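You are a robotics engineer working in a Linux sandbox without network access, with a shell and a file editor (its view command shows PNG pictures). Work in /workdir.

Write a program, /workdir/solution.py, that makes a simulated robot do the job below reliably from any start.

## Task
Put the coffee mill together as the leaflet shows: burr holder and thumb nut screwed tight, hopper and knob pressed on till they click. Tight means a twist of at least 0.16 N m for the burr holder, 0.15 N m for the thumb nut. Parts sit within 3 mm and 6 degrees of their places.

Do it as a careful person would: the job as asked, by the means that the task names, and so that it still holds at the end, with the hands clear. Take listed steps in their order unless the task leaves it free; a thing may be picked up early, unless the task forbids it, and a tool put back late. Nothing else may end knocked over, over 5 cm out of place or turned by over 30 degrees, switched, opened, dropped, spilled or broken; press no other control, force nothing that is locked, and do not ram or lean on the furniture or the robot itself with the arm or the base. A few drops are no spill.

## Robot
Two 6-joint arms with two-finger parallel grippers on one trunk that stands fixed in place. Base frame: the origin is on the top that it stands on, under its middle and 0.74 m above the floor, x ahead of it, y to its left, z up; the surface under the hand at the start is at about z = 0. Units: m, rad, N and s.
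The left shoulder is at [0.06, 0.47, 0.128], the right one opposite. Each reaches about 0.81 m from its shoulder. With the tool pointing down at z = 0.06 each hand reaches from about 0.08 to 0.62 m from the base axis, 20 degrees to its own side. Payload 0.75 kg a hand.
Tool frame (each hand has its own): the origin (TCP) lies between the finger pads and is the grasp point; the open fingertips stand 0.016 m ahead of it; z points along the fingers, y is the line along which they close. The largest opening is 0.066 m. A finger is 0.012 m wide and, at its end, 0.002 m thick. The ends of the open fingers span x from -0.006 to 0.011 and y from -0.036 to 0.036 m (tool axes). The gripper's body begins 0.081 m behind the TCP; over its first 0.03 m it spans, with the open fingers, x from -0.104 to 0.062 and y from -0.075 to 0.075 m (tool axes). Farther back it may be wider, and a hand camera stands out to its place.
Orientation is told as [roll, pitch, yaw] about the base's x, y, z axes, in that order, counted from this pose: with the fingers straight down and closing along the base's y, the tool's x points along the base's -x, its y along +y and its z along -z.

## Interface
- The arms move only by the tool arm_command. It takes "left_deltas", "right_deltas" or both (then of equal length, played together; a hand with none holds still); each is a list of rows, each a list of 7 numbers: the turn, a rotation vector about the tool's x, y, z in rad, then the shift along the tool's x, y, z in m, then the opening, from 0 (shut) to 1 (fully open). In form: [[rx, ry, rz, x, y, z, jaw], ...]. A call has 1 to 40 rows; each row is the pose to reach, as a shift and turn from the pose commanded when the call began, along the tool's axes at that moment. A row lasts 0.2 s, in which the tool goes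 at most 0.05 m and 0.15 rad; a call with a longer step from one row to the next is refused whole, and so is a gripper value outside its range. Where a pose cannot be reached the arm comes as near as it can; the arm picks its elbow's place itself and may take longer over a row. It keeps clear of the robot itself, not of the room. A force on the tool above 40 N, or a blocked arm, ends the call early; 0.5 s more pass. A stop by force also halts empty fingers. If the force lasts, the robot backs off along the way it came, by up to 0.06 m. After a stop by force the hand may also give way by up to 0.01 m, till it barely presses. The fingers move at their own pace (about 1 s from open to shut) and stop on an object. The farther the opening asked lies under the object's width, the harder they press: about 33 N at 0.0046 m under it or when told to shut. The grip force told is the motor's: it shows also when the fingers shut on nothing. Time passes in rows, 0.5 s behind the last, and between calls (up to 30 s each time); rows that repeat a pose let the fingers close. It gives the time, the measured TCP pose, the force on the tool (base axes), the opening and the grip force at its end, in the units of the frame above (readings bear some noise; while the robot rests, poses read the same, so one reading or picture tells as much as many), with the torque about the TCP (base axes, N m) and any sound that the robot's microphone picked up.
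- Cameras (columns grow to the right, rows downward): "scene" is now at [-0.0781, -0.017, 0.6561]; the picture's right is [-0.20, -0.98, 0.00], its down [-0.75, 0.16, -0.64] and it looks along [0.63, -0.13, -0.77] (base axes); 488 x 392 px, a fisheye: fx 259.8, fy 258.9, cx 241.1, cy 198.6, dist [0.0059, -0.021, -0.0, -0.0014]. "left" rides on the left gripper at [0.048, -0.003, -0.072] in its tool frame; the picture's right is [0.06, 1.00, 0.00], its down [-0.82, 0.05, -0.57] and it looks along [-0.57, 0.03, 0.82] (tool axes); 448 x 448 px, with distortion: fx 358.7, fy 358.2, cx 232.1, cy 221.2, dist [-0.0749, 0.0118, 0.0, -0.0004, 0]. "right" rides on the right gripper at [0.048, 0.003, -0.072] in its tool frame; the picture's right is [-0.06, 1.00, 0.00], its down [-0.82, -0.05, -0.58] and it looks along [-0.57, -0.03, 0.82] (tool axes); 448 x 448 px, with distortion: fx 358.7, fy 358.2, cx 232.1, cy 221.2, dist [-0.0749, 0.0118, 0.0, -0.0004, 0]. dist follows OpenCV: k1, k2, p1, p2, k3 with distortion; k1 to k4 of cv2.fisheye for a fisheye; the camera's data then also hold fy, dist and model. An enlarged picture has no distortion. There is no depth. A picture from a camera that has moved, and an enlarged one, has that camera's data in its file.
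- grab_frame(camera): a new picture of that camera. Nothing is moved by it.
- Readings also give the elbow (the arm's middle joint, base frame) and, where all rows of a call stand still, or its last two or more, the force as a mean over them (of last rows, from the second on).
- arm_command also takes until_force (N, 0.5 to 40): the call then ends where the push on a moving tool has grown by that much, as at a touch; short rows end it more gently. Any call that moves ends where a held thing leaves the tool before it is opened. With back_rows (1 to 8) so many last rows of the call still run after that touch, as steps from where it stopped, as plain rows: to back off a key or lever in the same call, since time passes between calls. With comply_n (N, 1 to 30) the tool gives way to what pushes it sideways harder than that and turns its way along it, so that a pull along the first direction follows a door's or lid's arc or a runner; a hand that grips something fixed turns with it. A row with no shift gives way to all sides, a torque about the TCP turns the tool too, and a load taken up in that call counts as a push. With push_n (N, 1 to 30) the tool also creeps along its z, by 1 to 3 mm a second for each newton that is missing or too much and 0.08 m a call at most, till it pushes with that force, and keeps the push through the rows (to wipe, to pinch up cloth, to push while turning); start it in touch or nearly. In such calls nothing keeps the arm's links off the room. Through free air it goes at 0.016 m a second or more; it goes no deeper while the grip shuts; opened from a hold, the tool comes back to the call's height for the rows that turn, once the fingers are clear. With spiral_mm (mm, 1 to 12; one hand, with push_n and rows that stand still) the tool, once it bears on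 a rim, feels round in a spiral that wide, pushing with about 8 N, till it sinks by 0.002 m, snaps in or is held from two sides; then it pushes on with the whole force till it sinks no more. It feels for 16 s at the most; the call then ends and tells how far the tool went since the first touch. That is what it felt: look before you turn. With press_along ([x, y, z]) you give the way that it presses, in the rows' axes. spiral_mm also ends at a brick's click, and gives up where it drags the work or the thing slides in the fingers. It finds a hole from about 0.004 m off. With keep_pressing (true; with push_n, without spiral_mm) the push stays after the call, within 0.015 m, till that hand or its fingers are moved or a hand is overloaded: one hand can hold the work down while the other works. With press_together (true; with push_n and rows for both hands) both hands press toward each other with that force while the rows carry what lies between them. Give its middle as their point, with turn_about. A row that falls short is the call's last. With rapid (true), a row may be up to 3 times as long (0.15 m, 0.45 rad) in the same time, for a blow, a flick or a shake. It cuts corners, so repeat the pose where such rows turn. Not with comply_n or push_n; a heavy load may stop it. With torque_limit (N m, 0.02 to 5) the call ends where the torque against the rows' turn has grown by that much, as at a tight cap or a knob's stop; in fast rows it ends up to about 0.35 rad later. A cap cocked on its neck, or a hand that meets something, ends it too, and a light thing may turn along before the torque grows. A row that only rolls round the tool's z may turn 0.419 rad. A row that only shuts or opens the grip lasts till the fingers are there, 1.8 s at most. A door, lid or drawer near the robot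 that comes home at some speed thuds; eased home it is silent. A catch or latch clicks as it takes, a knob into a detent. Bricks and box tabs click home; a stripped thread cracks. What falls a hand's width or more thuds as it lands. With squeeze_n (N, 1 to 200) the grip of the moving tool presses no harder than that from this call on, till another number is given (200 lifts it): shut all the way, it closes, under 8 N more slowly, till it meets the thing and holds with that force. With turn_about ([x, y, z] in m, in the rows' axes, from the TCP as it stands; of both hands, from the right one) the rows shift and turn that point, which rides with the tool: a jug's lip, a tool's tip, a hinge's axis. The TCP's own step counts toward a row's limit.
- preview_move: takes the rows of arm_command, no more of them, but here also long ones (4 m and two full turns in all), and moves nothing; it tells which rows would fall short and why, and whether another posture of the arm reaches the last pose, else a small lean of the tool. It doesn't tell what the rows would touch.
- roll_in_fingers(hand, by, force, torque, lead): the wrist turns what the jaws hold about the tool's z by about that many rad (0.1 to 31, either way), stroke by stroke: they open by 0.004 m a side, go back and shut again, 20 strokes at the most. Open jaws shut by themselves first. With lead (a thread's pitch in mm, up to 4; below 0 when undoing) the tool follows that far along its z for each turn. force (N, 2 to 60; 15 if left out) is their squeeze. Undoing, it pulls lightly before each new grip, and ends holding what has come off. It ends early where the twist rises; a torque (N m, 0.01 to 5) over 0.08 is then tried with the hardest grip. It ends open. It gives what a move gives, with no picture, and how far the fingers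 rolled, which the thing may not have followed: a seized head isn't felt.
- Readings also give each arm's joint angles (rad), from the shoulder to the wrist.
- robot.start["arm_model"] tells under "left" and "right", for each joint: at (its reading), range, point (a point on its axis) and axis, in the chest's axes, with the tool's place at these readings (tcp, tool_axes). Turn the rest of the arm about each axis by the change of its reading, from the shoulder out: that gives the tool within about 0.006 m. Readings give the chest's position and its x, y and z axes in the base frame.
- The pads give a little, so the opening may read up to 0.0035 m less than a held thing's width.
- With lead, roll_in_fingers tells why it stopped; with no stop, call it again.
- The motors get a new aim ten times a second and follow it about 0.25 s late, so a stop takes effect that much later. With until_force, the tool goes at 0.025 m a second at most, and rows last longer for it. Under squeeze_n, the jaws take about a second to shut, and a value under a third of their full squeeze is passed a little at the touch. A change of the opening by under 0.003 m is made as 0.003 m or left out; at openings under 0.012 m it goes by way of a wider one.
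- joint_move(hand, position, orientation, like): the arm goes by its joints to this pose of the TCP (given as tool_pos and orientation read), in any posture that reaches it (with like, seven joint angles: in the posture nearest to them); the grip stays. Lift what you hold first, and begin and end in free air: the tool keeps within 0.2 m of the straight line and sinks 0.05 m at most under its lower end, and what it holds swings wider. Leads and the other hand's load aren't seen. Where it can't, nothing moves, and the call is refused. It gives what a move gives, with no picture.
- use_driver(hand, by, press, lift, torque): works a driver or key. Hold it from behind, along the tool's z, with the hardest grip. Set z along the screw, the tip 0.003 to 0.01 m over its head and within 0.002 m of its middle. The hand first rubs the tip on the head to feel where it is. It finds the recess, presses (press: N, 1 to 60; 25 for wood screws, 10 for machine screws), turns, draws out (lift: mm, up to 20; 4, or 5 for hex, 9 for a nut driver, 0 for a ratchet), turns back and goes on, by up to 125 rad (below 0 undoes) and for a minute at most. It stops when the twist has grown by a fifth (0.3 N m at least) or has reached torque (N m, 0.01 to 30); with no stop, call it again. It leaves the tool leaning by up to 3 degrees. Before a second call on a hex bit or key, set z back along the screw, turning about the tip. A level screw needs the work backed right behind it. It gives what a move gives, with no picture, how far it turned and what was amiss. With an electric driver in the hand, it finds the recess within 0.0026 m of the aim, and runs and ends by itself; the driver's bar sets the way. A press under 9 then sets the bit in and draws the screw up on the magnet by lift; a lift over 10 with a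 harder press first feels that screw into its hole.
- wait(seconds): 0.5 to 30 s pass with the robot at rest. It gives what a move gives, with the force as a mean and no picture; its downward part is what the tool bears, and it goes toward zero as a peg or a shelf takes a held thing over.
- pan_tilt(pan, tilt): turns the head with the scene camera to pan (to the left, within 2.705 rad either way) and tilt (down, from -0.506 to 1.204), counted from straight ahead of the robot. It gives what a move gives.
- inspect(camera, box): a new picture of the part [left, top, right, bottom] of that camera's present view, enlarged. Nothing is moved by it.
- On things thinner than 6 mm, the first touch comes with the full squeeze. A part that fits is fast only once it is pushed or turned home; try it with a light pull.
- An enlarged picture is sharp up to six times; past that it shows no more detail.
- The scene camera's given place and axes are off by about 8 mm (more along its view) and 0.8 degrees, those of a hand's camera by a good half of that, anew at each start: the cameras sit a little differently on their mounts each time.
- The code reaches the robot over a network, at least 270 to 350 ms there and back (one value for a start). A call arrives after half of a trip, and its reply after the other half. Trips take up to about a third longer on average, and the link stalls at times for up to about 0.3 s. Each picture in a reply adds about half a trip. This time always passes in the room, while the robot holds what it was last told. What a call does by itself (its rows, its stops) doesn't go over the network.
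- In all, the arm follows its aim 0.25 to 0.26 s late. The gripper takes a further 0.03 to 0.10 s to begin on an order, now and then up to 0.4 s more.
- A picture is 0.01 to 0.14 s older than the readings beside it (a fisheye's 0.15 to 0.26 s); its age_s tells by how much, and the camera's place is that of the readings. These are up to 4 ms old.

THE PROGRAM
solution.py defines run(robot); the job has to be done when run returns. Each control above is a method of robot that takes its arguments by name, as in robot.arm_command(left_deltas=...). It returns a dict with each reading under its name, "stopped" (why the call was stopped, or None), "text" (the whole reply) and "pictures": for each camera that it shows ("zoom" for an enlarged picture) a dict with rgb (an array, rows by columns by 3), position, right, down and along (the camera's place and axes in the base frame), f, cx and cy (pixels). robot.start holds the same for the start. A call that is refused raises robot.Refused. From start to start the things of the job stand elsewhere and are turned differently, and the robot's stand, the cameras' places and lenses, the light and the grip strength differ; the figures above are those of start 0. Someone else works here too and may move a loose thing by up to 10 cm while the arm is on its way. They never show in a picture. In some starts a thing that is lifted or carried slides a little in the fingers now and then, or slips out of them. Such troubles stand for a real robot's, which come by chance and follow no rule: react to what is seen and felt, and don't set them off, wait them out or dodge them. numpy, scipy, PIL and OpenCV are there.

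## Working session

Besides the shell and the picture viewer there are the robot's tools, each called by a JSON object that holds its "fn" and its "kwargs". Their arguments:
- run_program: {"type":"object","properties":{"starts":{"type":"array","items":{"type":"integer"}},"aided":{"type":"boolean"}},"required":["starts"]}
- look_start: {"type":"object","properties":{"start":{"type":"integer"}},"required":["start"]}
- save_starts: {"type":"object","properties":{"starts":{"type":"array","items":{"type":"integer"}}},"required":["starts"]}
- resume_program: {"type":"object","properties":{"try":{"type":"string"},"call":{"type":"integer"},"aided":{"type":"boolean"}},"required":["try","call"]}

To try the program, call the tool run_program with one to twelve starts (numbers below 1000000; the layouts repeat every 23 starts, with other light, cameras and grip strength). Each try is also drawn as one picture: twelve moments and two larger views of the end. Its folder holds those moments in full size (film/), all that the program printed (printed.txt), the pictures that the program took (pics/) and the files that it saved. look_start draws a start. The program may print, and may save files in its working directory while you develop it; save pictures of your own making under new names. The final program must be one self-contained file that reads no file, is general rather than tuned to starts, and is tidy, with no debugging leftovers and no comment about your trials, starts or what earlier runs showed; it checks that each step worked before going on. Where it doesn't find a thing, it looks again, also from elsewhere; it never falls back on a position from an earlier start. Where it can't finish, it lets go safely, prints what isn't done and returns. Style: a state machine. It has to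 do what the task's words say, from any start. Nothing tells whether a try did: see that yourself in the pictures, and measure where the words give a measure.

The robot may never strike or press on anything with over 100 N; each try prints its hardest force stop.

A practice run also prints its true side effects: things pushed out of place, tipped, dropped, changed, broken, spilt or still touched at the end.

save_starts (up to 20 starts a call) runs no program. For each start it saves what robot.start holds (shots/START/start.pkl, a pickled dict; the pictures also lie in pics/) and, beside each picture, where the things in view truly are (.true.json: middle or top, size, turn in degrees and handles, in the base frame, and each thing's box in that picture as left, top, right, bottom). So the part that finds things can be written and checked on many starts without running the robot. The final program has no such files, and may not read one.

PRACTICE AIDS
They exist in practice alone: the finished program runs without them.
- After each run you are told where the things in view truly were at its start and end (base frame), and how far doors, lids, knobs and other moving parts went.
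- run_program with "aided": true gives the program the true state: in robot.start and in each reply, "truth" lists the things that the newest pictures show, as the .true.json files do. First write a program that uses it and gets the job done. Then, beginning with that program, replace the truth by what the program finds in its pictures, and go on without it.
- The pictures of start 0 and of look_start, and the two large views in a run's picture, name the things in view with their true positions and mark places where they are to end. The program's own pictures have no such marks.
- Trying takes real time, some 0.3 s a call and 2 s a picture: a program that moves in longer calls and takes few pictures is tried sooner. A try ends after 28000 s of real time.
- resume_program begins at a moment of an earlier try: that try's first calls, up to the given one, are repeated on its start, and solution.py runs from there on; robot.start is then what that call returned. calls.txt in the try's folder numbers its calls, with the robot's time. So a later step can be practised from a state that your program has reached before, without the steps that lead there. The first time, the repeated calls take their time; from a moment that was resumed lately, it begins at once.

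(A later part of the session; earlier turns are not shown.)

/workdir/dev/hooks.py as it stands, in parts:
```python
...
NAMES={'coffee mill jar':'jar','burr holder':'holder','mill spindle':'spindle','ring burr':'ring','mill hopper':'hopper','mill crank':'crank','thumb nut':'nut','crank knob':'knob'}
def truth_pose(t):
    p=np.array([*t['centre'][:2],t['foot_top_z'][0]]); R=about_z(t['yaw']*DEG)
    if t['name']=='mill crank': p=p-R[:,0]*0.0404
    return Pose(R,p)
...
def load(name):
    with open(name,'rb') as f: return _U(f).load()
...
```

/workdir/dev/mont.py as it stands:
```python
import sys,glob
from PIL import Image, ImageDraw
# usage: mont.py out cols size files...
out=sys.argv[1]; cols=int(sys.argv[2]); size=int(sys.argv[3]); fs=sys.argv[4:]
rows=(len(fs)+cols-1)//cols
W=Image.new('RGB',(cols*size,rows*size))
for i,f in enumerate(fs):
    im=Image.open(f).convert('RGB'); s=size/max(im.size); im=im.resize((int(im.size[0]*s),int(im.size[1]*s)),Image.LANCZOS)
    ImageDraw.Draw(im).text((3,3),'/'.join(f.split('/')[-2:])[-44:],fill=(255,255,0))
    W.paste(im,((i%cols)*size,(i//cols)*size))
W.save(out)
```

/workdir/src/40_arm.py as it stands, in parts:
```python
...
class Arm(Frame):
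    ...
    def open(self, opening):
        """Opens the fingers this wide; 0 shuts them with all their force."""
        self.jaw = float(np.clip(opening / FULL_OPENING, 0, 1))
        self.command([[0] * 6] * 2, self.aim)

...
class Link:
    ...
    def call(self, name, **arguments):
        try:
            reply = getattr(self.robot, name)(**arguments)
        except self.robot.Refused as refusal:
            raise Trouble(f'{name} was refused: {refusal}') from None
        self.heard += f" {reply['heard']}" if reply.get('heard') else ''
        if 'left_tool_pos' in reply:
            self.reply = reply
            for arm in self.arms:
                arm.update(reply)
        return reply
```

```bash
cd /workdir; for f in e1 e2 e3 e4 e5 e6 e7; do echo "### $f"; cat dev/$f.py; done
```

```text
### e1
def miss(b,arm,g,tag=''):
    t=arm.tool.pose(); log(b,'  miss',tag,arm.side,(t.p-g.p)*1000,np.degrees(turn_vector(t.R@g.R.T)),'F',b.link.reply[arm.side+'_wrist_force'])
def run(robot):
    DEV['robot']=robot
    b=Bench(robot); aided_start(b); L,R=b.arms; P=b.parts
    for arm in b.arms:
        arm.anchor()
        b.rest(arm); b.calibrate_camera(arm)
        log(b,'mount',(arm.camera.value.p-arm.nominal.p)*1000)
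    for arm,names in ((L,['holder','ring','knob','nut']),(R,['hopper','crank','spindle'])):
        c=np.mean([P[n].pose().p for n in names],0); nat=bearing(c-arm.shoulder)
        for dy,down in ((0,70),(-1.2,60),(1.2,60)):
            g=b.within_reach(arm,b.looking_pose(arm,c,nat+dy,down*DEG,0.26))
            arm.go(g); miss(b,arm,g)
            b.study(arm,names,0.03)
            log(b,'offs',np.degrees(arm.value),(arm.camera.value.p-arm.nominal.p)*1000)
        b.rest(arm)
    checkpoint(b,'cal')
    j=P['jar']; yaw=bearing(j.pose().p-R.shoulder)
    g=hand_pose(j.pose().p+[0,0,0.12],yaw); b.travel(R,b.within_reach(R,g),0.16); miss(b,R,g); b.study(R,['jar'],0.015)
    for z in (0.1,0.0765):
        g=hand_pose(j.pose().p+[0,0,z],yaw); R.go(g); miss(b,R,g); R.settle(g); miss(b,R,g,'settled'); b.study(R,['jar'])
    R.grip(0); log(b,'width',R.width)
    j.attach(R.tool,slack(1,0.5,0.5)); b.study(R,['jar'])
    W=np.array([0.165,0,0]); yaw=bearing(W-R.shoulder)
    g=Pose(about_z(yaw-R.tool.pose().yaw+np.pi)@j.pose().R,W)@j.value.inverse()
    b.travel(R,g.shifted([0,0,0.01]),0.15); b.study(R,['jar'])
    R.go(g.shifted([0,0,-0.001])); miss(b,R,g)
    R.grip(0.066); j.place(None,Pose(np.eye(3),[*j.pose().p[:2],0]),slack(1.5,0.1,0.1))
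    R.go(g.shifted([0,0,0.05])); b.study(R,['jar'])
    g=b.looking_pose(R,W+[0,0,0.1],yaw,0*DEG,0.23); R.go(g); miss(b,R,g); b.study(R,['jar'])
    checkpoint(b,'jar')
    h=P['holder']; yaw=bearing(h.pose().p-L.shoulder)
    g=hand_pose(h.pose().p+[0,0,0.075],yaw); b.travel(L,b.within_reach(L,g),0.14); miss(b,L,g); b.study(L,['holder'],0.01)
    for z in (0.05,0.02):
        g=hand_pose(h.pose().p+[0,0,z],yaw); L.go(g); miss(b,L,g); L.settle(g); miss(b,L,g,'settled'); b.study(L,['holder'])
    L.grip(0); log(b,'width',L.width)
    h.attach(L.tool,slack(1,0.5,0.5,1)); b.study(L,['holder'])
    b.travel(L,hand_pose(W+[0,0,0.2],0),0.15); b.study(L,['holder']); b.study(R,['holder'])
    L.go(hand_pose(W+[0,0,0.11],0)); b.study(L,['holder','jar']); b.study(R,['holder','jar'])
    checkpoint(b,'held')
### e2
def run(robot):
    print(list(robot.start.keys()))
    b=resume(robot,'008',63); L,R=b.arms; P=b.parts; h,j=P['holder'],P['jar']
    def goal(z):
        now=h.pose(); return Pose(turn_between(now.axis,j.pose().axis)@now.R,j.pose().world([0,0,z]))@h.value.inverse()
    for k in range(4):
        L.go(goal(0.075)); b.study(L,['holder','jar']); b.study(R,['holder','jar']); log(b,'rel',rel(b,'holder','jar'))
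        if np.linalg.norm(j.pose().local(h.pose().p)[:2])<0.0004: break
    checkpoint(b,'above')
    for z in (0.07,0.066,0.062,0.058,0.054,0.048,0.04,0.03):
        L.go(goal(z),step=0.003); feel(b,L,z); log(b,'rel',rel(b,'holder','jar'))
        if z in(0.062,0.054,0.03):
            h.loosen(slack(0.3,1,0.5)); b.study(L,['holder']); b.study(R,['holder','jar']); log(b,'rel',rel(b,'holder','jar')); tr('holder','jar')
            checkpoint(b,'z%d'%(z*1000))
### e3
def run(robot):
    b=resume(robot,'010',74); L,R=b.arms; P=b.parts; h,j=P['holder'],P['jar']
    def chk():
        h.loosen(slack(0.3,1,0.5)); j.loosen(slack(1.5,0.1,0.3)); b.study(L,['holder']); b.study(R,['holder','jar']); log(b,'rel',rel(b,'holder','jar')); tr('holder','jar')
    for k in range(4):
        r=b.link.call('arm_command',left_deltas=[[0,0,0.1*(i+1),0,0,0,0] for i in range(10)],push_n=8,torque_limit=0.3)
        feel(b,L); print(r['text'][-500:] if k==0 else ''); chk()
    checkpoint(b,'turned')
    r=b.link.call('roll_in_fingers',hand='left',by=6,force=30,torque=0.2,lead=3)
    print(r['text']); feel(b,L); chk()
### e4
def run(robot):
    DEV['robot']=robot
    b=Bench(robot); L,R=b.arms; rec=[]
    def note(tag):
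        r=b.link.reply; s='right'; qa=R.solve(R.aim,R.q)
        F=np.array(r.get(s+'_mean force',r[s+'_wrist_force'])); T=np.array(r[s+'_wrist_torque'])
        ax,pv,pose=R.chain(R.q); tau=np.cross(ax,pose.p-pv)@F+ax@T
        rec.append((tag,qa,R.q.copy(),tau,F,T,pose.p)); print(tag,'d',(qa-R.q)*1000,'dq',(R.q-q0)*1000,'tau',tau,'F',F,'p',pose.p*1000)
    L.anchor(); b.rest(L); R.anchor(); R.jaw=0
    R.go(hand_pose([0.165,0,0.1],1.35)); q0=R.q.copy(); note('0')
    band=R.lag(q0,1)-R.lag(q0,0); c=R.lag(q0,0)
    for s in (0.5,-0.5,0.8,-0.8,0):
        R.play([R.chain(q0+c+s*band)[2]]*5); note(f'band{s}')
    R.go(hand_pose([0.165,0,0.03],1.35))
    R.go(hand_pose([0.165,0,0.0],1.35),step=0.002,until_force=6); R.anchor(); q0=R.q.copy(); note('touch')
    R.trim*=0; c=R.lag(q0,0)
    ax,pv,pose=R.chain(q0); arm=np.cross(ax,pose.p-pv)@[0,0,-1]; print('lever',arm)
    K=np.array([300,250,400,60,60,15])
    for f in (5,10,15,20,30,40,20,10,0):
        R.play([R.chain(q0+c+arm*f/K)[2]]*6); note(f'f{f}')
        if f in (20,30): b.link.call('wait',seconds=4); note('later')
    pickle.dump(rec,open('rec.pkl','wb'))
### e5
def take(b,arm,name,yaw,tips,opening=0.066,hover=0.03,off=(0,0,0)):
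    part=b.parts[name]; top=max(r[2] for r in part.shape.rings)
    def at(z): return hand_pose(part.pose().world(off)+(z+TIP)*UP,yaw)
    arm.jaw=opening/FULL_OPENING
    b.travel(arm,b.within_reach(arm,at(top+hover)),0.14); part.loosen(slack(2,0,0,2)); b.study(arm,[name],0.01)
    arm.go(at(top+0.006)); b.study(arm,[name])
    arm.go(at(tips),step=0.012); arm.settle(at(tips),0.0007); miss(b,arm,at(tips))
    arm.grip(0); log(b,'width',arm.width)
    part.attach(arm.tool,slack(1,0.5,0.7,2)); b.study(arm,[name])
def goal_on(b,name,base,z,yaw=None,at=(0,0)):
    h,j=b.parts[name],b.parts[base]; now=h.pose()
    Rm=turn_between(now.axis,j.pose().axis)@now.R
    if yaw is not None: Rm=j.pose().R@about_z(yaw)
    return Pose(Rm,j.pose().world([*at,z]))@h.value.inverse()
def align(b,arm,name,base,z,yaw=None,tol=0.0004,at=(0,0),also=()):
    for k in range(5):
        arm.go(goal_on(b,name,base,z,yaw,at),step=0.012); b.study(arm,[name,base]); b.study(b.other(arm),[name,base]); log(b,'rel',rel(b,name,base))
        if np.linalg.norm(b.parts[base].pose().local(b.parts[name].pose().p)[:2]-at)<tol: break
def turn_path(arm,angle,sink,rate=0.15):
    n=max(int(abs(angle)/rate),1); start=arm.tool.pose(); q=arm.q; path=[]
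    for k in range(1,n+1):
        q=arm.solve(Pose(about_z(-angle*k/n)@start.R,start.p-sink*k/n*UP)@arm.tool.value.inverse(),q+arm.value)-arm.value; path.append(q)
    return path
def watch(b,arm,z,down=20,dist=0.23):
    W=b.parts['jar'].pose().p; yaw=bearing(W-arm.shoulder); arm.jaw=1
    return b.looking_pose(arm,np.array([W[0],W[1],z]),yaw,down*DEG,dist)
def natural(arm,p): return bearing(p-arm.shoulder)
def release(b,arm,name,base,opening,rise,doubt=slack(0.7,0.5,0.7,2)):
    arm.follow([arm.q]*2,push=0); arm.grip(opening); b.parts[name].attach(b.parts[base],doubt)
    arm.go(arm.tool.pose().shifted(rise*UP),step=0.015)
def to_watch(b,arm,z):
    g=watch(b,arm,z); b.travel(arm,g,0.22)
def look2(b,arm,names,names2=None):
    b.study(arm,names); b.study(b.other(arm),names2 or names); log(b,'rel',rel(b,names[0],names[1])); tr(*names)
def level_pose(point,yaw,roll):
    return hand_pose(point,yaw,np.pi/2)@Pose(about_z(roll))
def turn_on(arm,centre,angle,sink,rate=0.14):
    n=max(int(abs(angle)/rate),1); start=arm.tool.pose(); q=arm.q; path=[]
    for k in range(1,n+1):
        Rz=about_z(-angle*k/n)
        q=arm.solve(Pose(Rz@start.R,centre+Rz@(start.p-centre)-sink*k/n*UP)@arm.tool.value.inverse(),q+arm.value)-arm.value; path.append(q)
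    return path
### e6
def run(robot):
    b=resume(robot,'008',43); L,R=b.arms; P=b.parts; h,j=P['holder'],P['jar']
    yaw=bearing(h.pose().p-L.shoulder); yaw+=wrap(h.pose().yaw-yaw,np.pi)
    take(b,L,'holder',yaw,0.0185)
    checkpoint(b,'held')
    W=j.pose().p
    b.travel(L,hand_pose(W+[0,0,0.125],bearing(W-L.shoulder)+2.6),0.14); h.loosen(slack(1,1,1,1))
    b.study(L,['holder','jar']); b.study(R,['holder','jar'])
    align(b,L,'holder','jar',0.074)
    L.go(goal_on(b,'holder','jar',0.065),step=0.003,push=0); L.follow([L.q]*3,push=6); feel(b,L)
    def chk():
        h.loosen(slack(0.3,1,0.5,3)); j.loosen(slack(1.5,0.1,0.3)); b.study(L,['holder']); b.study(R,['holder','jar']); log(b,'rel',rel(b,'holder','jar')); tr('holder','jar')
    chk(); checkpoint(b,'on')
    for k in range(5):
        L.follow(turn_path(L,1.05,0.0006),push=12,torque_limit=0.25); feel(b,L); chk()
    checkpoint(b,'turned')
### e7
def run(robot):
    b=resume(robot,'013',82); L,R=b.arms; P=b.parts; h,j=P['holder'],P['jar']
    print(L.q,L.limits)
    def chk():
        h.loosen(slack(0.3,1,0.5,3)); j.loosen(slack(0.7,0.1,0.3)); b.study(L,['holder']); b.study(R,['holder','jar']); log(b,'rel',rel(b,'holder','jar')); tr('holder','jar')
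    L.follow([L.q]*2,push=0); L.grip(0.060); h.attach(j,slack(0.5,0.3,0.3,1))
    L.follow(turn_path(L,-np.pi-0.8,-0.001,0.14)); L.follow(turn_path(L,-1.55,-0.0,0.14));
    g=L.tool.pose(); L.settle(hand_pose(h.pose().p+[0,0,0.0185+TIP],L.tool.pose().yaw+np.pi))
    L.grip(0); h.attach(L.tool,slack(0.5,0.3,0.3,1)); j.loosen(slack(1,0,0)); chk(); checkpoint(b,'regrip'); print(L.q)
    for k in range(9):
        r=L.follow(turn_path(L,0.58,0.0004,0.06),push=15,torque_limit=0.2); feel(b,L)
        if r['stopped']: print(r['text'][:300]); break
    chk(); checkpoint(b,'tight')
    L.anchor()
    q0=L.q.copy()
    for d in (0.01,0.02,0.03,0.04,0.06,0.08,0.12,0.2):
        L.play([L.chain(q0+L.lag(q0,0)+L.strain(q0,15)+[0,0,0,0,0,d])[2]]*3); feel(b,L,d)
    chk()
```

```bash
cd /workdir; for f in e8 e9 e10 e11 e12 e13; do echo "### $f"; cat dev/$f.py; done; cat dev/p dev/lib.py dev/show2.py; ls shots/2 shots/2/pics; cat shots/2/pics/*scene*.true.json | head -c 2500
```

```text
### e8
def run(robot):
    b=resume(robot,'015',104); L,R=b.arms; P=b.parts; h,j,s=P['holder'],P['jar'],P['spindle']
    L.anchor(); j.place(None,Pose(np.eye(3),[*h.pose().p[:2],0]),slack(2,0.1,0.1))
    release(b,L,'holder','jar',0.062,0.04); h.place(j,Pose(about_z(h.value.yaw),[0,0,0.059]),slack(0.2,0.4,0.2,2))
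    b.study(L,['jar','holder']); b.study(R,['jar','holder'])
    b.link.call('joint_move',hand='right',position=[0.15,-0.2,0.2],orientation=[0,0,1.3],like=[1.3,0,0,1.6,0,1.5,0]); R.anchor(); b.rest(R)
    L.go(b.within_reach(L,watch(b,L,0.1).shifted([0,0,0.05])),watch(b,L,0.1)); b.study(L,['jar','holder'])
    take(b,R,'spindle',natural(R,s.pose().p),0.040,0.04)
    W=j.pose().p
    b.travel(R,hand_pose(W+[0,0,0.27],0),0.2); s.loosen(slack(1,1,1,3)); b.study(R,['spindle']); b.study(L,['spindle'])
    checkpoint(b,'spindle_held')
    align(b,R,'spindle','holder',0.0255)
    checkpoint(b,'spindle_above')
    R.go(goal_on(b,'spindle','holder',0.016),step=0.003,push=0); R.follow([R.q]*3,push=3); feel(b,R)
    s.loosen(slack(0.3,0.5,0.5)); j.loosen(slack(0.5)); b.study(R,['spindle','holder']); b.study(L,['spindle','holder','jar']); log(b,rel(b,'spindle','holder')); tr('spindle','holder')
    release(b,R,'spindle','holder',0.04,0.06); b.study(R,['spindle','holder']); b.study(L,['spindle','holder','jar']); log(b,rel(b,'spindle','holder')); tr('spindle','holder')
    checkpoint(b,'spindle_in')
### e9
def run(robot):
    b=resume(robot,'017',141); L,R=b.arms; P=b.parts; h,j,s,g,hp=P['holder'],P['jar'],P['spindle'],P['ring'],P['hopper']
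    s.place(h,Pose(about_z(s.value.yaw),[0,0,0.017]),slack(0.6,0.2,0.3,2))
    b.rest(L); to_watch(b,R,0.125); b.study(R,['spindle','holder','jar'])
    yaw=natural(L,g.pose().p); yaw+=wrap(g.pose().yaw-yaw,np.pi)
    take(b,L,'ring',yaw,0.0135,0.056)
    W=j.pose().p; yaw=wrap(h.pose().yaw,np.pi); ry=wrap(g.value.yaw,np.pi)
    b.travel(L,hand_pose(W+[0,0,0.25],yaw),0.2); g.loosen(slack(1,1,1,3)); b.study(L,['ring','holder']); b.study(R,['ring'])
    checkpoint(b,'ring_held')
    y=np.round((g.pose().yaw-h.pose().yaw)/np.pi)*np.pi
    L.go(goal_on(b,'ring','holder',0.103,y)); look2(b,L,['ring','holder','spindle'],['ring','spindle'])
    align(b,L,'ring','holder',0.032,y)
    L.go(goal_on(b,'ring','holder',0.016,y),step=0.003,push=0); L.follow([L.q]*3,push=3); feel(b,L)
    g.loosen(slack(0.3,0.5,0.5,1)); j.loosen(slack(0.5)); look2(b,L,['ring','holder'],['ring','holder','jar'])
    release(b,L,'ring','holder',0.056,0.085); look2(b,L,['ring','holder','spindle'],['ring','holder','spindle','jar'])
    checkpoint(b,'ring_in')
    b.rest(R); to_watch(b,L,0.125); b.study(L,['ring','spindle','holder','jar'])
    take(b,R,'hopper',natural(R,hp.pose().p),0.03)
    b.travel(R,hand_pose(W+[0,0,0.27],0),0.22); hp.loosen(slack(1,1,1,3)); b.study(R,['hopper']); b.study(L,['hopper'])
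    checkpoint(b,'hopper_held')
    R.go(goal_on(b,'hopper','holder',0.103)); look2(b,R,['hopper','holder','spindle'],['hopper','spindle'])
    align(b,R,'hopper','holder',0.06)
    align(b,R,'hopper','holder',0.032)
    checkpoint(b,'hopper_above')
    R.go(goal_on(b,'hopper','holder',0.018),step=0.003,push=0)
    for f in (3,6,9,12,15):
        R.follow([R.q]*3,push=f); feel(b,R,f); print(b.link.reply['text'].split('head pan')[1][22:])
        hp.loosen(slack(0.3,0.5,0.5,1)); j.loosen(slack(0.5)); look2(b,R,['hopper','holder'],['hopper','holder','jar'])
    checkpoint(b,'hopper_pressed')
### e10
def run(robot):
    b=resume(robot,'018',242); L,R=b.arms; P=b.parts; h,j,s,g,hp,c=P['holder'],P['jar'],P['spindle'],P['ring'],P['hopper'],P['crank']
    release(b,R,'hopper','holder',0.066,0.026); R.grip(0.052); b.study(R,['hopper'])
    yaw=R.tool.pose().yaw+np.pi
    def top(z): return hand_pose(hp.pose().world([0,0,0.05+z+TIP]),yaw)
    R.settle(top(0.002)); R.go(top(-0.0005),push=0,step=0.002)
    for f in (5,15,18,21,24,27,30,33):
        R.follow([R.q]*3,push=f); feel(b,R,f); t=b.link.reply['text'].split('head pan')[1][22:]; print(t, ps(R.tool.pose()))
        if 'click' in t: print(b.link.reply.keys()); break
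    R.follow([R.q]*3,push=0); R.go(top(0.045)); hp.loosen(slack(0.3,0.8,0.3)); look2(b,R,['hopper','spindle'],['hopper','holder','spindle'])
    checkpoint(b,'hopper_on')
    cy=c.pose().yaw
    take(b,R,'crank',cy,0.003,0.04)
    W=j.pose().p; want=natural(R,W)+np.pi; want+=wrap(s.pose().yaw-want,np.pi/2); print('want',np.degrees(want))
    b.travel(R,hand_pose(W+[0,0,0.25],want),0.2); c.loosen(slack(1,1,1,3)); b.study(R,['crank','spindle']); b.study(L,['crank'])
    checkpoint(b,'crank_held')
    y=np.round((c.pose().yaw-s.pose().yaw)/(np.pi/2))*np.pi/2
    L.go(watch(b,L,0.15)); b.study(L,['spindle','hopper'])
    align(b,R,'crank','spindle',0.085,y)
    R.go(goal_on(b,'crank','spindle',0.072,y),step=0.003,push=0); look2(b,R,['crank','spindle'])
    R.go(goal_on(b,'crank','spindle',0.055,y),step=0.003,push=0); R.follow([R.q]*3,push=2); feel(b,R)
    c.loosen(slack(0.3,0.5,0.5,1)); s.loosen(slack(0.5,0,0.3,3)); look2(b,R,['crank','spindle'])
    checkpoint(b,'crank_down')
### e11
def run(robot):
    b=resume(robot,'019',293); L,R=b.arms; P=b.parts; h,j,s,g,hp,c,n=[P[k] for k in('holder','jar','spindle','ring','hopper','crank','nut')]
    for a in b.arms: a.limits[4,0]=-1.77
    W=s.pose().p*[1,1,0]; d=20*DEG
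    R.follow(turn_path(R,-d,0,0.1),push=0); s.value=Pose(s.value.R@about_z(d),s.value.p); s.loosen(slack(0.3,0,0.3,2))
    release(b,R,'crank','spindle',0.04,0.05,slack(0.7,0.7,3,3)); look2(b,R,['crank','spindle'])
    out=c.pose().yaw
    b.rest(L)
    sh=bearing(R.shoulder-W)
    R.go(hand_pose(W+0.1*level(sh)+[0,0,0.25],sh+np.pi+2.0),hand_pose(W+0.2*level(sh)+[0,0,0.25],sh+np.pi))
    pin=c.pose().world([0.0796,0,0.008])
    def lv(back,side=0,up=0,roll=0): return level_pose(pin+level(out)*back+level(out+np.pi/2)*side+up*UP,out+np.pi,roll)
    cam=level_pose(W,out+np.pi,np.pi/2).R[:,0]; roll=np.pi/2 if cam@level(out+np.pi/2)>0 else -np.pi/2
    q=R.angles_for(lv(0.06,0,0.08)); print(q); R.jaw=1; R.swing(q); R.go(lv(0.05,0,0.0)); miss(b,R,lv(0.05))
    b.study(R,['crank','spindle','hopper']); print(R.q)
    R.go(lv(0.05,0,0.01,-roll)); b.study(R,['crank','spindle','hopper']); print(R.q); tr('crank','spindle')
    checkpoint(b,'level')
    take(b,L,'nut',natural(L,n.pose().p),0.003,0.045)
    b.travel(L,hand_pose(W+[0,0,0.22],natural(L,W)+2.5),0.22); n.loosen(slack(1,1,1,3)); b.study(L,['nut','crank']); b.study(R,['nut'])
    align(b,L,'nut','spindle',0.084)
    checkpoint(b,'nut_above')
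    L.go(goal_on(b,'nut','spindle',0.072),step=0.003,push=0); L.follow([L.q]*3,push=3); feel(b,L)
    n.loosen(slack(0.3,0.5,0.5,1)); s.loosen(slack(0.5,0,0.3,3)); look2(b,L,['nut','spindle','crank'])
    R.jaw=0.04/FULL_OPENING; R.go(lv(0.05)); R.go(lv(0.0)); b.study(R,['crank','nut'])
    checkpoint(b,'nut_down')
    for k in range(5):
        L.follow(turn_path(L,1.0,0.0002),push=3); feel(b,L); n.loosen(slack(0.3,0.5,0.5,1)); s.loosen(slack(0.5,0,0.3,5)); c.loosen(slack(0,0.3,1,0)); look2(b,L,['nut','crank'])
    checkpoint(b,'nut_turned')
### e12
def run(robot):
    b=resume(robot,'022',447); L,R=b.arms; P=b.parts; h,j,s,g,hp,c,n=[P[k] for k in('holder','jar','spindle','ring','hopper','crank','nut')]
    def chk():
        n.loosen(slack(0.3,0.7,0.5,1)); s.loosen(slack(0.5,0,0.3,3)); c.loosen(slack(0,0.3,1,0)); look2(b,L,['nut','crank'])
    for stroke in range(3):
        L.follow([L.q]*2,push=0); L.grip(0.034); n.attach(s,slack(0.3,0.3,0.3,1))
        L.follow(turn_on(L,L.tool.pose().p,-2.9-L.q[5] if 0 else -(2.9-L.q[5]),0)); print(L.q)
        g=hand_pose(n.pose().world([0,0,0.003+TIP]),L.tool.pose().yaw+np.pi); L.settle(g); miss(b,L,g)
        L.grip(0); n.attach(L.tool,slack(0.7,0.3,0.3,1)); j.loosen(slack(0.7)); chk(); checkpoint(b,'regrip')
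        for k in range(4):
            r=L.follow(turn_on(L,n.pose().p,1.42,0.0003),push=2,torque_limit=0.3); feel(b,L); b.link.call('grab_frame',camera='right'); tr('nut','crank')
            if r['stopped'] or abs(L.twist())>0.12: break
        chk()
        if r['stopped'] or abs(L.twist())>0.12: break
    checkpoint(b,'nut_tight')
    for k in range(3):
        if L.q[5]>-2.7: r=L.follow(turn_on(L,n.pose().p,0.25,0.0,0.05),push=2); feel(b,L); b.link.call('grab_frame',camera='right'); tr('nut','crank')
    chk()
    checkpoint(b,'nut_more')
### e13
def run(robot):
    b=resume(robot,'023',482); L,R=b.arms; P=b.parts; h,j,s,g,hp,c,n,k=[P[k] for k in('holder','jar','spindle','ring','hopper','crank','nut','knob')]
    out=bearing(-R.tool.pose().axis)
    R.grip(0.066); R.go(R.tool.pose().shifted(0.055*level(out)))
    L.follow([L.q]*2,push=0); L.grip(0.034); n.attach(s,slack(0.3,0.3,0.3,1))
    L.follow(turn_on(L,L.tool.pose().p,1.2+L.q[5],0)); b.study(L,['nut','crank'])
    g=hand_pose(n.pose().world([0,0,0.003+TIP]),L.tool.pose().yaw+np.pi); L.settle(g); L.grip(0)
    d=-c.pose().yaw; L.follow(turn_on(L,n.pose().p,-d,0),push=0); s.value=Pose(s.value.R@about_z(d),s.value.p); feel(b,L)
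    L.grip(0.04); L.go(L.tool.pose().shifted(0.04*UP)); j.loosen(slack(1.5)); s.loosen(slack(0.5,0,0.5,3)); b.study(L,['nut','crank','hopper'])
    pin=c.pose().world([0.0796,0,0]); out=bearing(R.shoulder-pin)+20*DEG
    def lv(back,side=0,up=0,roll=0): return level_pose(c.pose().world([0.0796,0,0.008])+level(out)*back+level(out+np.pi/2)*side+up*UP,out+np.pi,roll)
    cam=level_pose(np.zeros(3),out+np.pi,np.pi/2).R[:,0]; roll=np.pi/2 if cam@level(out+np.pi/2)>0 else -np.pi/2
    R.go(lv(0.12,0,0.016,0)); R.go(lv(0.06,0,0.016,roll)); b.study(R,['crank','nut','hopper']); print(R.q); tr('crank','jar')
    b.travel(L,hand_pose(k.pose().p+[0,0,0.08],natural(L,k.pose().p)),0.22); b.rest(L); b.link.call('grab_frame',camera='left'); b.link.call('grab_frame',camera='scene'); tr('knob')
    k.place(None,truth_pose(DEV['truth']['knob']),slack(5,0.2,0.1))
    checkpoint(b,'knob_found'); take(b,L,'knob',natural(L,k.pose().p),0.017,0.05)
    pin=c.pose().world([0.0796,0,0])
    b.travel(L,hand_pose(pin+[0,0,0.085],natural(L,pin)),0.22); k.loosen(slack(1,1,1,3)); b.study(L,['knob','crank']); b.study(R,['knob','crank'])
    align(b,L,'knob','crank',0.029,at=(0.0796,0))
    checkpoint(b,'knob_above')
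    for z in (0.022,0.016,0.012):
        L.go(goal_on(b,'knob','crank',z,at=(0.0796,0)),step=0.003,push=0); feel(b,L)
        k.loosen(slack(0.3,0.5,0.5,1)); c.loosen(slack(0.5,0.3,0.5,0.5)); look2(b,L,['knob','crank'])
    release(b,L,'knob','crank',0.05,0.03); look2(b,L,['knob','crank']); b.rest(L)
    checkpoint(b,'knob_on')
    top=c.pose().local(k.pose().p)[2]+0.033
    g=lv(0.005,0,top/2-0.008,roll); R.go(g.shifted(0.03*level(out))); b.study(R,['knob','crank'])
    g=lv(0.005,0,top/2-0.008,roll); R.go(g,step=0.01); R.settle(g); miss(b,R,g); b.study(R,['knob','crank'])
    checkpoint(b,'knob_between')
    r=R.grip(0); feel(b,R); print(r['text'][-200:]); k.loosen(slack(0.3,2,0.5,1)); b.study(R,['knob','crank']); tr('knob','crank','jar')
    R.grip(0.066); R.go(g.shifted(0.06*level(out)));  k.loosen(slack(0.3,2,0.5,1)); b.study(R,['knob','crank']); tr('knob','crank','jar'); log(b,rel(b,'knob','crank'))
    checkpoint(b,'done')
#!/bin/bash
# p RUN [grep -v pattern]
f=$(ls -d /workdir/runs/$1*/printed.txt); cat $f | sed 's/  */ /g' | grep -v -E "${2:-zzzz}" | cut -c1-${3:-200}
import glob,pickle,json,sys
exec(''.join(open(f).read() for f in sorted(glob.glob('/workdir/src/[1-8]*.py'))),globals())
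exec(open('/workdir/dev/hooks.py').read(),globals())
"""show2.py size cols run:view[r] ..."""
exec(open('/workdir/dev/lib.py').read())
from PIL import ImageDraw
size,cols=int(sys.argv[1]),int(sys.argv[2]); ims=[]
for a in sys.argv[3:]:
    d,a=a.split(':'); d=glob.glob(f'/workdir/runs/{d}*')[0]
    n=int(''.join(c for c in a if c.isdigit())); f=glob.glob(f'{d}/v{n:03d}_*.pkl')[0]
    b,v=load_view(f); names=os.path.basename(f)[:-4].split('_')[2].split('-')
    bodies=[] if 'r' in a else [v.camera.parent if k=='hand' else b.parts[k] for k in names]
    if 'f' in a:
        for x in bodies: x.loosen(slack(1,1,1,1))
        v.fit(bodies); print(f,[round(v.agreement(x),2) for x in bodies])
    v.rgb=(255*(v.rgb/255.)**0.6).astype(np.uint8)
    im=draw(v,bodies,size/v.rgb.shape[1])
    if v.pose().R[2,1]>0.8: im=im.rotate(180)
    ImageDraw.Draw(im).text((2,2),os.path.basename(f)[:-4],fill=(255,255,0)); ims.append(im)
out=Image.new('RGB',(size*cols,size*((len(ims)+cols-1)//cols)))
for i,im in enumerate(ims): out.paste(im,(i%cols*size,i//cols*size))
out.save('/tmp/m.png')
shots/2:
pics
start.pkl

shots/2/pics:
000_left.json
000_left.png
000_left.true.json
000_right.json
000_right.png
000_right.true.json
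000_scene.json
000_scene.png
000_scene.true.json
{"time_s": 0.0, "things": [{"name": "coffee mill jar", "centre": [0.295, -0.132, 0.036], "size": [0.06, 0.06, 0.072], "yaw": 67.0, "tilt": 0, "foot_top_z": [0.0, 0.072], "box": [304, 153, 328, 182]}, {"name": "mill spindle", "centre": [0.403, -0.272, 0.045], "size": [0.025, 0.025, 0.083], "yaw": 73.0, "tilt": 0, "foot_top_z": [0.004, 0.087], "box": [352, 134, 368, 155]}, {"name": "ring burr", "centre": [0.372, 0.181, 0.015], "size": [0.049, 0.039, 0.022], "yaw": 142.0, "tilt": 0, "foot_top_z": [0.004, 0.026], "box": [206, 127, 219, 142]}, {"name": "mill crank", "centre": [0.305, -0.294, 0.017], "size": [0.1, 0.022, 0.026], "yaw": -103.0, "tilt": 0, "foot_top_z": [0.004, 0.03], "box": [349, 168, 381, 186]}, {"name": "burr holder", "centre": [0.323, 0.071, 0.019], "size": [0.058, 0.058, 0.029], "yaw": 112.0, "tilt": 0, "foot_top_z": [0.004, 0.033], "box": [236, 142, 257, 162]}, {"name": "mill hopper", "centre": [0.373, -0.357, 0.029], "size": [0.058, 0.058, 0.05], "yaw": 73.0, "tilt": 0, "foot_top_z": [0.004, 0.054], "box": [371, 146, 395, 171]}, {"name": "thumb nut", "centre": [0.407, 0.102, 0.013], "size": [0.024, 0.024, 0.018], "yaw": 112.0, "tilt": 0, "foot_top_z": [0.004, 0.022], "box": [236, 126, 245, 134]}, {"name": "crank knob", "centre": [0.286, 0.153, 0.021], "size": [0.028, 0.028, 0.033], "yaw": 112.0, "tilt": 0, "foot_top_z": [0.004, 0.037], "box": [211, 152, 220, 164]}, {"name": "dish tray", "centre": [0.346, 0.125, 0.006], "size": [0.18, 0.18, 0.012], "yaw": -68.0, "tilt": 0, "foot_top_z": [0.0, 0.012], "box": [196, 119, 265, 175]}, {"name": "dish tray", "centre": [0.345, -0.306, 0.006], "size": [0.18, 0.18, 0.012], "yaw": -107.0, "tilt": 0, "foot_top_z": [0.0, 0.012], "box": [335, 135, 396, 200]}, {"name": "leaflet",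 "centre": [0.592, -0.2, 0.133], "size": [0.42, 0.193, 0.265], "yaw": -86.0, "tilt": 0, "foot_top_z": [0.0, 0.265], "box": [270, 26, 413, 137]}]}
```

View /workdir/start0/pics/000_scene.png

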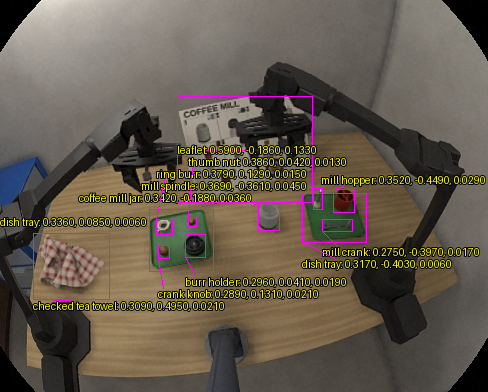

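```bash
cd /workdir; df -h . | tail -1; du -sh runs; ls runs/026*/ | head -20; ls runs/026*/pics | head; cat > /tmp/st.py <<'E'
exec(open('/workdir/dev/lib.py').read().replace('[1-8]','[1-4]'))
for s in range(23):
    T={}
    for t in json.load(open(f'/workdir/shots/{s}/pics/000_scene.true.json'))['things']:
        T[NAMES.get(t['name'],t['name'])]=t
    st=pickle.load(open(f'/workdir/shots/{s}/start.pkl','rb'))
    out=[]
    for n in ('holder','ring','nut','knob','jar','spindle','hopper','crank'):
        if n not in T: out.append(n+' ----'); continue
        p=truth_pose(T[n]).p
        dl,dr=np.hypot(p[0]-.06,p[1]-.47),np.hypot(p[0]-.06,p[1]+.47)
        out.append(f"{n[:2]} {'L' if dl<dr else 'R'}{min(dl,dr)*1000:.0f}/{np.hypot(p[0]-.16,p[1])*1000:.0f}")
    print(s,' '.join(out),np.round(st['left_tool_pos'],2),np.round(st['right_tool_pos'],2))
E
python3 /tmp/st.py; dev/p 015 'v0|v1|truth' 170 | tail -32
```

```text
/dev/vda        252G  2.1G   80G   3% /
657M	runs
calls.txt
cp_0503_knob_found.pkl
cp_0525_knob_above.pkl
cp_0540_knob_on.pkl
cp_0545_knob_between.pkl
cp_0550_done.pkl
film
film.png
pics
printed.txt
replies.txt
solution.py
v188_l_nut-crank.jpg
v188_l_nut-crank.pkl
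v189_l_nut-crank-hopper.jpg
v189_l_nut-crank-hopper.pkl
v190_r_crank-nut-hopper.jpg
v190_r_crank-nut-hopper.pkl
v191_l_knob.jpg
v191_l_knob.pkl
551_zoom.json
551_zoom.png
557_zoom.json
557_zoom.png
565_zoom.json
565_zoom.png
568_zoom.json
568_zoom.png
572_left.json
572_left.png
0 ho L490/142 ri L467/254 nu L538/230 kn L409/184 ja R399/262 sp R328/417 ho R293/488 cr R246/376 [0.34 0.1  0.23] [ 0.31 -0.17  0.28]
1 ho R481/129 ri L549/223 nu R514/220 kn L484/142 ja R329/336 sp R302/474 ho R322/562 cr R215/476 [0.4  0.47 0.28] [ 0.3  -0.33  0.28]
2 ho L478/178 ri L425/279 nu L506/267 kn L389/198 ja R412/189 sp R396/365 ho R333/416 cr R333/298 [0.33 0.14 0.28] [ 0.32 -0.14  0.26]
3 ho L409/180 ri L410/301 nu L469/247 kn L338/253 ja R506/138 sp R440/273 ho R375/327 cr R379/210 [0.43 0.39 0.23] [ 0.28 -0.07  0.26]
4 ho L442/145 ri L432/265 nu L498/222 kn L367/211 ja R477/229 sp R343/419 ho R300/485 cr R266/369 [0.36 0.21 0.23] [ 0.33 -0.14  0.25]
5 ho L482/138 ri L443/246 nu L520/227 kn L397/174 ja R434/170 sp R353/375 ho R311/445 cr R274/333 [0.33 0.14 0.23] [ 0.28 -0.09  0.23]
6 ho R497/88 ri L538/205 nu R495/174 kn L457/144 ja R391/258 sp R321/455 ho R330/540 cr R232/448 [0.35 0.04 0.23] [ 0.34 -0.24  0.27]
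7 ho L460/137 ri L487/257 nu L533/205 kn L405/213 ja R432/169 sp R332/365 ho R300/445 cr R249/340 [0.27 0.1  0.28] [ 0.32 -0.15  0.23]
8 ho L393/199 ri L390/320 nu L451/267 kn L320/271 ja R550/211 sp R395/324 ho R358/400 cr R312/292 [0.32 0.31 0.32] [ 0.35 -0.04  0.23]
9 ho R517/150 ri L479/217 nu L563/234 kn L458/128 ja R381/203 sp R331/431 ho R302/504 cr R245/393 [0.35 0.08 0.25] [ 0.34 -0.24  0.23]
10 ho L405/173 ri L396/294 nu L460/243 kn L329/245 ja R423/157 sp R352/363 ho R323/442 cr R267/337 [0.31 0.17 0.28] [ 0.34 -0.1   0.23]
11 ho L485/122 ri L490/241 nu L548/204 kn L417/183 ja R397/212 sp R338/423 ho R317/499 cr R251/393 [0.33 0.13 0.23] [ 0.29 -0.2   0.27]
12 ho L490/136 ri L485/253 nu L548/221 kn L417/188 ja R391/241 sp R351/428 ho R308/491 cr R274/374 [0.33 0.13 0.23] [ 0.31 -0.17  0.23]
13 ho L395/215 ri L401/336 nu L458/282 kn L326/287 ja R514/177 sp R400/357 ho R338/409 cr R337/291 [0.36 0.31 0.29] [ 0.35 -0.08  0.23]
14 ho L485/106 ri L469/222 nu L537/192 kn L407/159 ja R449/197 sp R336/404 ho R316/484 cr R248/380 [0.33 0.13 0.23] [ 0.31 -0.17  0.23]
15 ho L496/130 ri L476/242 nu L546/218 kn L416/172 ja R420/264 sp R370/352 ho R324/421 cr R294/309 [0.34 0.11 0.23] [ 0.32 -0.15  0.23]
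16 ho L451/163 ri L437/282 nu L505/245 kn L375/220 ja R419/162 sp R393/352 ho R321/395 cr R341/279 [0.3  0.18 0.28] [ 0.33 -0.13  0.27]
17 ho L475/162 ri L454/276 nu L524/248 kn L395/208 ja R383/245 sp R331/397 ho R318/481 cr R241/383 [0.32 0.15 0.23] [ 0.31 -0.18  0.28]
18 ho L419/185 ri L406/306 nu L472/261 kn L342/249 ja R459/151 sp R382/316 ho R330/385 cr R310/272 [0.3  0.19 0.26] [ 0.34 -0.1   0.23]
19 ho L469/165 ri L453/282 nu L521/250 kn L390/214 ja R399/231 sp R370/385 ho R337/458 cr R286/348 [0.33 0.13 0.23] [ 0.33 -0.13  0.23]
20 ho L458/192 ri L411/299 nu L491/281 kn L371/221 ja R469/132 sp R382/344 ho R319/401 cr R318/283 [0.31 0.17 0.23] [ 0.35 -0.05  0.23]
21 ho L491/142 ri L442/246 nu L523/232 kn L403/167 ja R438/198 sp R359/395 ho R301/451 cr R294/333 [0.32 0.16 0.27] [ 0.32 -0.15  0.23]
22 ho R484/117 ri L541/216 nu R512/207 kn L474/138 ja R369/250 sp R321/458 ho R324/543 cr R230/446 [0.29 0.05 0.26] [ 0.39 -0.33  0.28]
[ 93 196.8] CHECKPOINT regrip
[ 1.35 0.48 1.32 -0.03 1.35 2.82]
[ 94 201.9] feel F [-3.3 4.2 12.2] T [-0.42 -0.11 0.01] lag [-2.23 38.65 10.87 -5.94 -1.71 -7.88] tau [ 1.08 -6.14 -2.66 0.4 0.57 0.02] w 48.6 {}
[ 95 205.2] feel F [-0.3 0.2 16.8] T [-0.06 0.01 0.08] lag [-0.87 40.14 11.72 -1.99 -3.18 -6.19] tau [ 0.04 -8.1 -4.81 0.04 0.08 0.08] w 48.6 {}
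[ 96 208.5] feel F [ 0.7 0. 17.6] T [-0.14 0.08 0.03] lag [ 0.6 38.45 13.18 0.61 -5.38 -6.83] tau [-0.36 -8.55 -5.18 -0.09 -0.03 0.03] w 48.6 {}
[ 97 212.2] feel F [ 0.8 0.5 16.2] T [-0.06 0.1 0.03] lag [ 1.91 36.93 15.84 1.17 -8.56 -8.09] tau [-0.46 -7.77 -4.55 -0.16 0.16 0.03] w 48.6 {}
[ 98 215.5] feel F [ 1.2 2. 15.5] T [-0.03 -0.02 0.07] lag [ 3.66 41.12 9.57 1.42 -1.37 -2.74] tau [-0.85 -7.37 -3.98 -0.43 0.42 0.07] w 48.6 {}
[ 99 218.9] feel F [ 0.7 2.7 12.8] T [-0.19 0.05 -0.03] lag [ 1.73 41.76 8.62 4.25 2.91 -2.88] tau [-0.59 -6.2 -3.16 -0.28 0.38 -0.02] w 48.6 {}
[100 223.0] feel F [ 0.3 -5.2 18.5] T [0.29 0.07 0.08] lag [ 1.21 39.24 12.23 -1.65 1.68 -4.46] tau [ 0.35 -8.69 -6.46 0.01 -0.7 0.07] w 48.6 {}
[101 227.8] feel F [-0.1 -1.5 17.2] T [0.19 0.05 0.23] lag [ 0.07 44.88 3.58 -2.23 3.39 -14.49] tau [-0.02 -8.01 -5.19 0.04 -0.08 0.22] w 48.6 {}
 stopped: stopped in row 6 (left hand): the torque grew by the amount asked; the commanded pose is now the measured one
[102 230.7] feel F [ 2.1 -2.2 3.1] T [ 0.24 0.04 -0.06] lag [-0. -0. 0. -0. -0. 0.] tau [-0.67 -1.31 -1.38 -0.35 -0.28 -0.07] w 48.6 {}
t: 230.7
left_tool_pos: [0.1687, 0.0087, 0.0943]
left_orientation: [-0.009, 0.023, 2.916]
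left_wrist_force: [2.1, -2.2, 3.1]
left_wrist_torque: [0.24, 0.04, -0.06]
left_grip_width: 0.0486
left_gripper_force: 27.8
left_joint angles: [1.349, 0.45, 0.0, 1.386, -0.026, 1.306, -2.011]
left_elbow: [0.1, 0
[104 230.7] rel [-5.1, 3.2, 58.8] lean [-0.7, 0.1] yaw 37.6
[104 230.7] CHECKPOINT tight
[106 235.0] feel 0.01 F [ 0.71 -3.12 15.55] T [-0.05 0.08 -0.07] lag [ 0.52 38.59 13.01 0.93 2.58 8.72] tau [ 0.08 -7.51 -5.43 -0.01 -0.68 -0.07] w 48.6 {}
[107 236.5] feel 0.02 F [ 1.06 -1.55 15.04] T [-0.07 0.08 -0.14] lag [-0.41 39.5 11.81 2.84 3.45 9.26] tau [-0.18 -7.23 -4.9 -0.16 -0.41 -0.14] w 48.6 {}
[108 237.9] feel 0.03 F [ 0.17 -0.93 15.02] T [-0.06 -0.17 -0.14] lag [ 0.6 39.04 12.26 0.96 2.57 16.8 ] tau [ 0.16 -7.24 -4.71 -0.25 -0.29 -0.14] w 48.6 {}
[109 239.4] feel 0.04 F [-0.24 2.27 13. ] T [-0.16 0.02 -0.24] lag [ 0.38 39.79 11.35 1.52 3.7 13.42] tau [ 0.1 -6.23 -3.29 -0.12 0.29 -0.24] w 48.6 {}
[110 240.8] feel 0.06 F [ 0.03 2.43 12.7 ] T [-0.19 -0.18 -0.22] lag [ 0.2 39.02 12.62 1.94 2.05 24.15] tau [-0.06 -6.16 -3.25 -0.36 0.24 -0.21] w 48.6 {}
[111 242.3] feel 0.08 F [ 1.34 -2.92 16.72] T [ 0.28 -0.04 -0.31] lag [-0.16 40.1 10.47 2.56 3.76 19.59] tau [ 0.01 -7.76 -5.46 -0.4 -0.38 -0.32] w 48.6 {}
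[112 243.7] feel 0.12 F [ 0.01 2.49 12.95] T [-0.21 -0.1 -0.29] lag [-0.48 39.24 11.86 3.93 1.56 19.93] tau [ 0.01 -6.27 -3.3 -0.3 0.25 -0.28] w 48.6 {}
[113 245.2] feel 0.2 F [ 0.63 -0.86 18.03] T [ 0.06 0.04 -0.27] lag [-0.19 39.32 11.73 3.34 1.24 18.4 ] tau [ 0.07 -8.5 -5.43 -0.22 -0.14 -0.27] w 48.6 {}
[115 245.2] rel [-0.7, 0.5, 58.5] lean [0.4, -0.6] yaw 48.5
```

```bash
cd /workdir; dev/p 023 'v0|v1|v2' 190 | tail -50; python3 dev/mont.py /tmp/m.png 4 400 $(for s in 1 3 5 6 9 11 14 17 19 20 21 22; do echo shots/$s/pics/000_scene.png; done)
```

```text
[ 1.36 0.42 1.19 -0.03 1.54 2.9 ]
[454 900.8] miss left [0.1 0.15 1.03] [-0.1 -0.28 0.03] F [0.4, 2.1, -1.2]
[457 902.2] rel [-0.3, 0.1, 12.3] lean [-3.7, 0.3] yaw -115.6
 truth {'nut': ([0.163, 0.003, 0.156], 132.0, 0, [0.147, 0.165]), 'crank': ([0.137, -0.029, 0.146], -129.0, 3, [0.13, 0.161])}
[457 902.2] CHECKPOINT regrip
[458 908.3] feel F [-0.4 1.6 2.2] T [0.04 0.06 0.01] lag [ 0.2 10.51 0.15 0.43 0.84 -0.37] tau [ 0. -1.06 -0.26 0.05 0.39 0.01] w 22.8 {}
 truth {'nut': ([0.162, 0.003, 0.156], 51.0, 1, [0.147, 0.165]), 'crank': ([0.136, -0.029, 0.146], -129.0, 2, [0.131, 0.161])}
[460 912.7] feel F [ 1.5 -3.7 5.8] T [0.15 0.06 0. ] lag [0.44 9.57 1.17 0.4 3.08 0.86] tau [-0.3 -2.46 -2.39 -0.14 -0.61 -0. ] w 22.8 {}
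 truth {'nut': ([0.163, 0.003, 0.156], -31.0, 0, [0.146, 0.165]), 'crank': ([0.137, -0.028, 0.146], -130.0, 1, [0.132, 0.161])}
[462 917.0] feel F [-0.1 -1.7 6.2] T [0.11 0.07 0.05] lag [-0.84 7.5 6.11 -0.39 -1.13 0.04] tau [ 0.18 -2.77 -2.06 0.1 -0.18 0.05] w 22.8 {}
 truth {'nut': ([0.163, 0.002, 0.155], -112.0, 1, [0.146, 0.164]), 'crank': ([0.136, -0.029, 0.147], -130.0, 1, [0.133, 0.16])}
[464 921.6] feel F [ 0.6 -0.6 3.5] T [0.04 0.01 0.09] lag [ 1. 7.44 5.2 0.67 -1.85 -2.55] tau [-0.3 -1.6 -1.15 -0.11 -0.09 0.09] w 22.8 {}
 truth {'nut': ([0.163, 0.002, 0.155], 167.0, 1, [0.146, 0.164]), 'crank': ([0.136, -0.029, 0.147], -131.0, 1, [0.133, 0.16])}
[467 921.6] rel [-0.2, 0.3, 12.0] lean [-1.2, 0.7] yaw -79.3
 truth {'nut': ([0.163, 0.002, 0.155], 167.0, 1, [0.146, 0.164]), 'crank': ([0.136, -0.029, 0.147], -131.0, 1, [0.133, 0.16])}
[ 1.36 0.43 1.17 -0.03 1.55 2.9 ]
[474 943.0] miss left [ 0.31 -0.22 -0.54] [ 0.01 -0.16 0.01] F [-0.6, 0.2, -1.7]
[477 944.4] rel [0.1, 0.2, 12.3] lean [-0.9, 0.2] yaw -80.4
 truth {'nut': ([0.163, 0.002, 0.155], 167.0, 1, [0.146, 0.165]), 'crank': ([0.137, -0.029, 0.147], -130.0, 1, [0.134, 0.161])}
[477 944.4] CHECKPOINT regrip
 stopped: stopped in row 13 (left hand): the torque grew by the amount asked; the commanded pose is now the measured one
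[479 953.5] feel F [-0.7 2.6 0.9] T [-0.16 -0.08 0.02] lag [-0.57 0.47 -0.78 0.97 0.3 -2.61] tau [ 0.02 -0.7 0.13 -0.02 0.37 0.02] w 22.4 {}
 truth {'nut': ([0.164, 0.002, 0.155], 107.0, 0, [0.146, 0.164]), 'crank': ([0.136, -0.028, 0.147], -133.0, 0, [0.134, 0.16])}
[482 953.5] rel [-0.0, -0.1, 12.1] lean [-0.2, 0.2] yaw -157.1
 truth {'nut': ([0.164, 0.002, 0.155], 107.0, 0, [0.146, 0.164]), 'crank': ([0.136, -0.028, 0.147], -133.0, 0, [0.134, 0.161])}
[482 953.5] CHECKPOINT nut_tight
[483 959.0] feel F [-0.5 1.9 -0.9] T [-0.04 0.04 0.09] lag [-0.61 8.48 4.36 -2.18 -0.55 -4.5 ] tau [-0.06 0.33 0.65 0.07 0.36 0.09] w 22.4 {}
 truth {'nut': ([0.165, 0.002, 0.155], 105.0, 1, [0.146, 0.165]), 'crank': ([0.137, -0.027, 0.148], -134.0, 1, [0.134, 0.161])}
[485 962.0] feel F [-0.5 -3.6 6.6] T [ 0.25 -0.03 0.24] lag [ -0.32 7.81 5.78 -2.94 -0.49 -14.1 ] tau [ 0.38 -2.79 -2.44 0.15 -0.42 0.24] w 22.0 {}
 truth {'nut': ([0.167, 0.0, 0.155], 104.0, 1, [0.146, 0.165]), 'crank': ([0.137, -0.028, 0.148], -136.0, 1, [0.134, 0.161])}
[487 965.0] feel F [-0.6 -2.2 6.4] T [ 0.09 -0.02 0.05] lag [-0.22 5.25 9.52 -1.29 -5.43 -0.94] tau [ 0.46 -2.9 -2.24 0.15 -0.3 0.05] w 20.5 {}
 truth {'nut': ([0.168, -0.003, 0.156], 102.0, 3, [0.146, 0.166]), 'crank': ([0.138, -0.03, 0.148], -138.0, 2, [0.134, 0.162])}
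[490 965.0] rel [2.4, -0.3, 13.0] lean [0.1, 0.4] yaw 161.1
 truth {'nut': ([0.168, -0.003, 0.156], 102.0, 2, [0.146, 0.166]), 'crank': ([0.138, -0.03, 0.148], -138.0, 2, [0.134, 0.162])}
[490 965.0] CHECKPOINT nut_more
```

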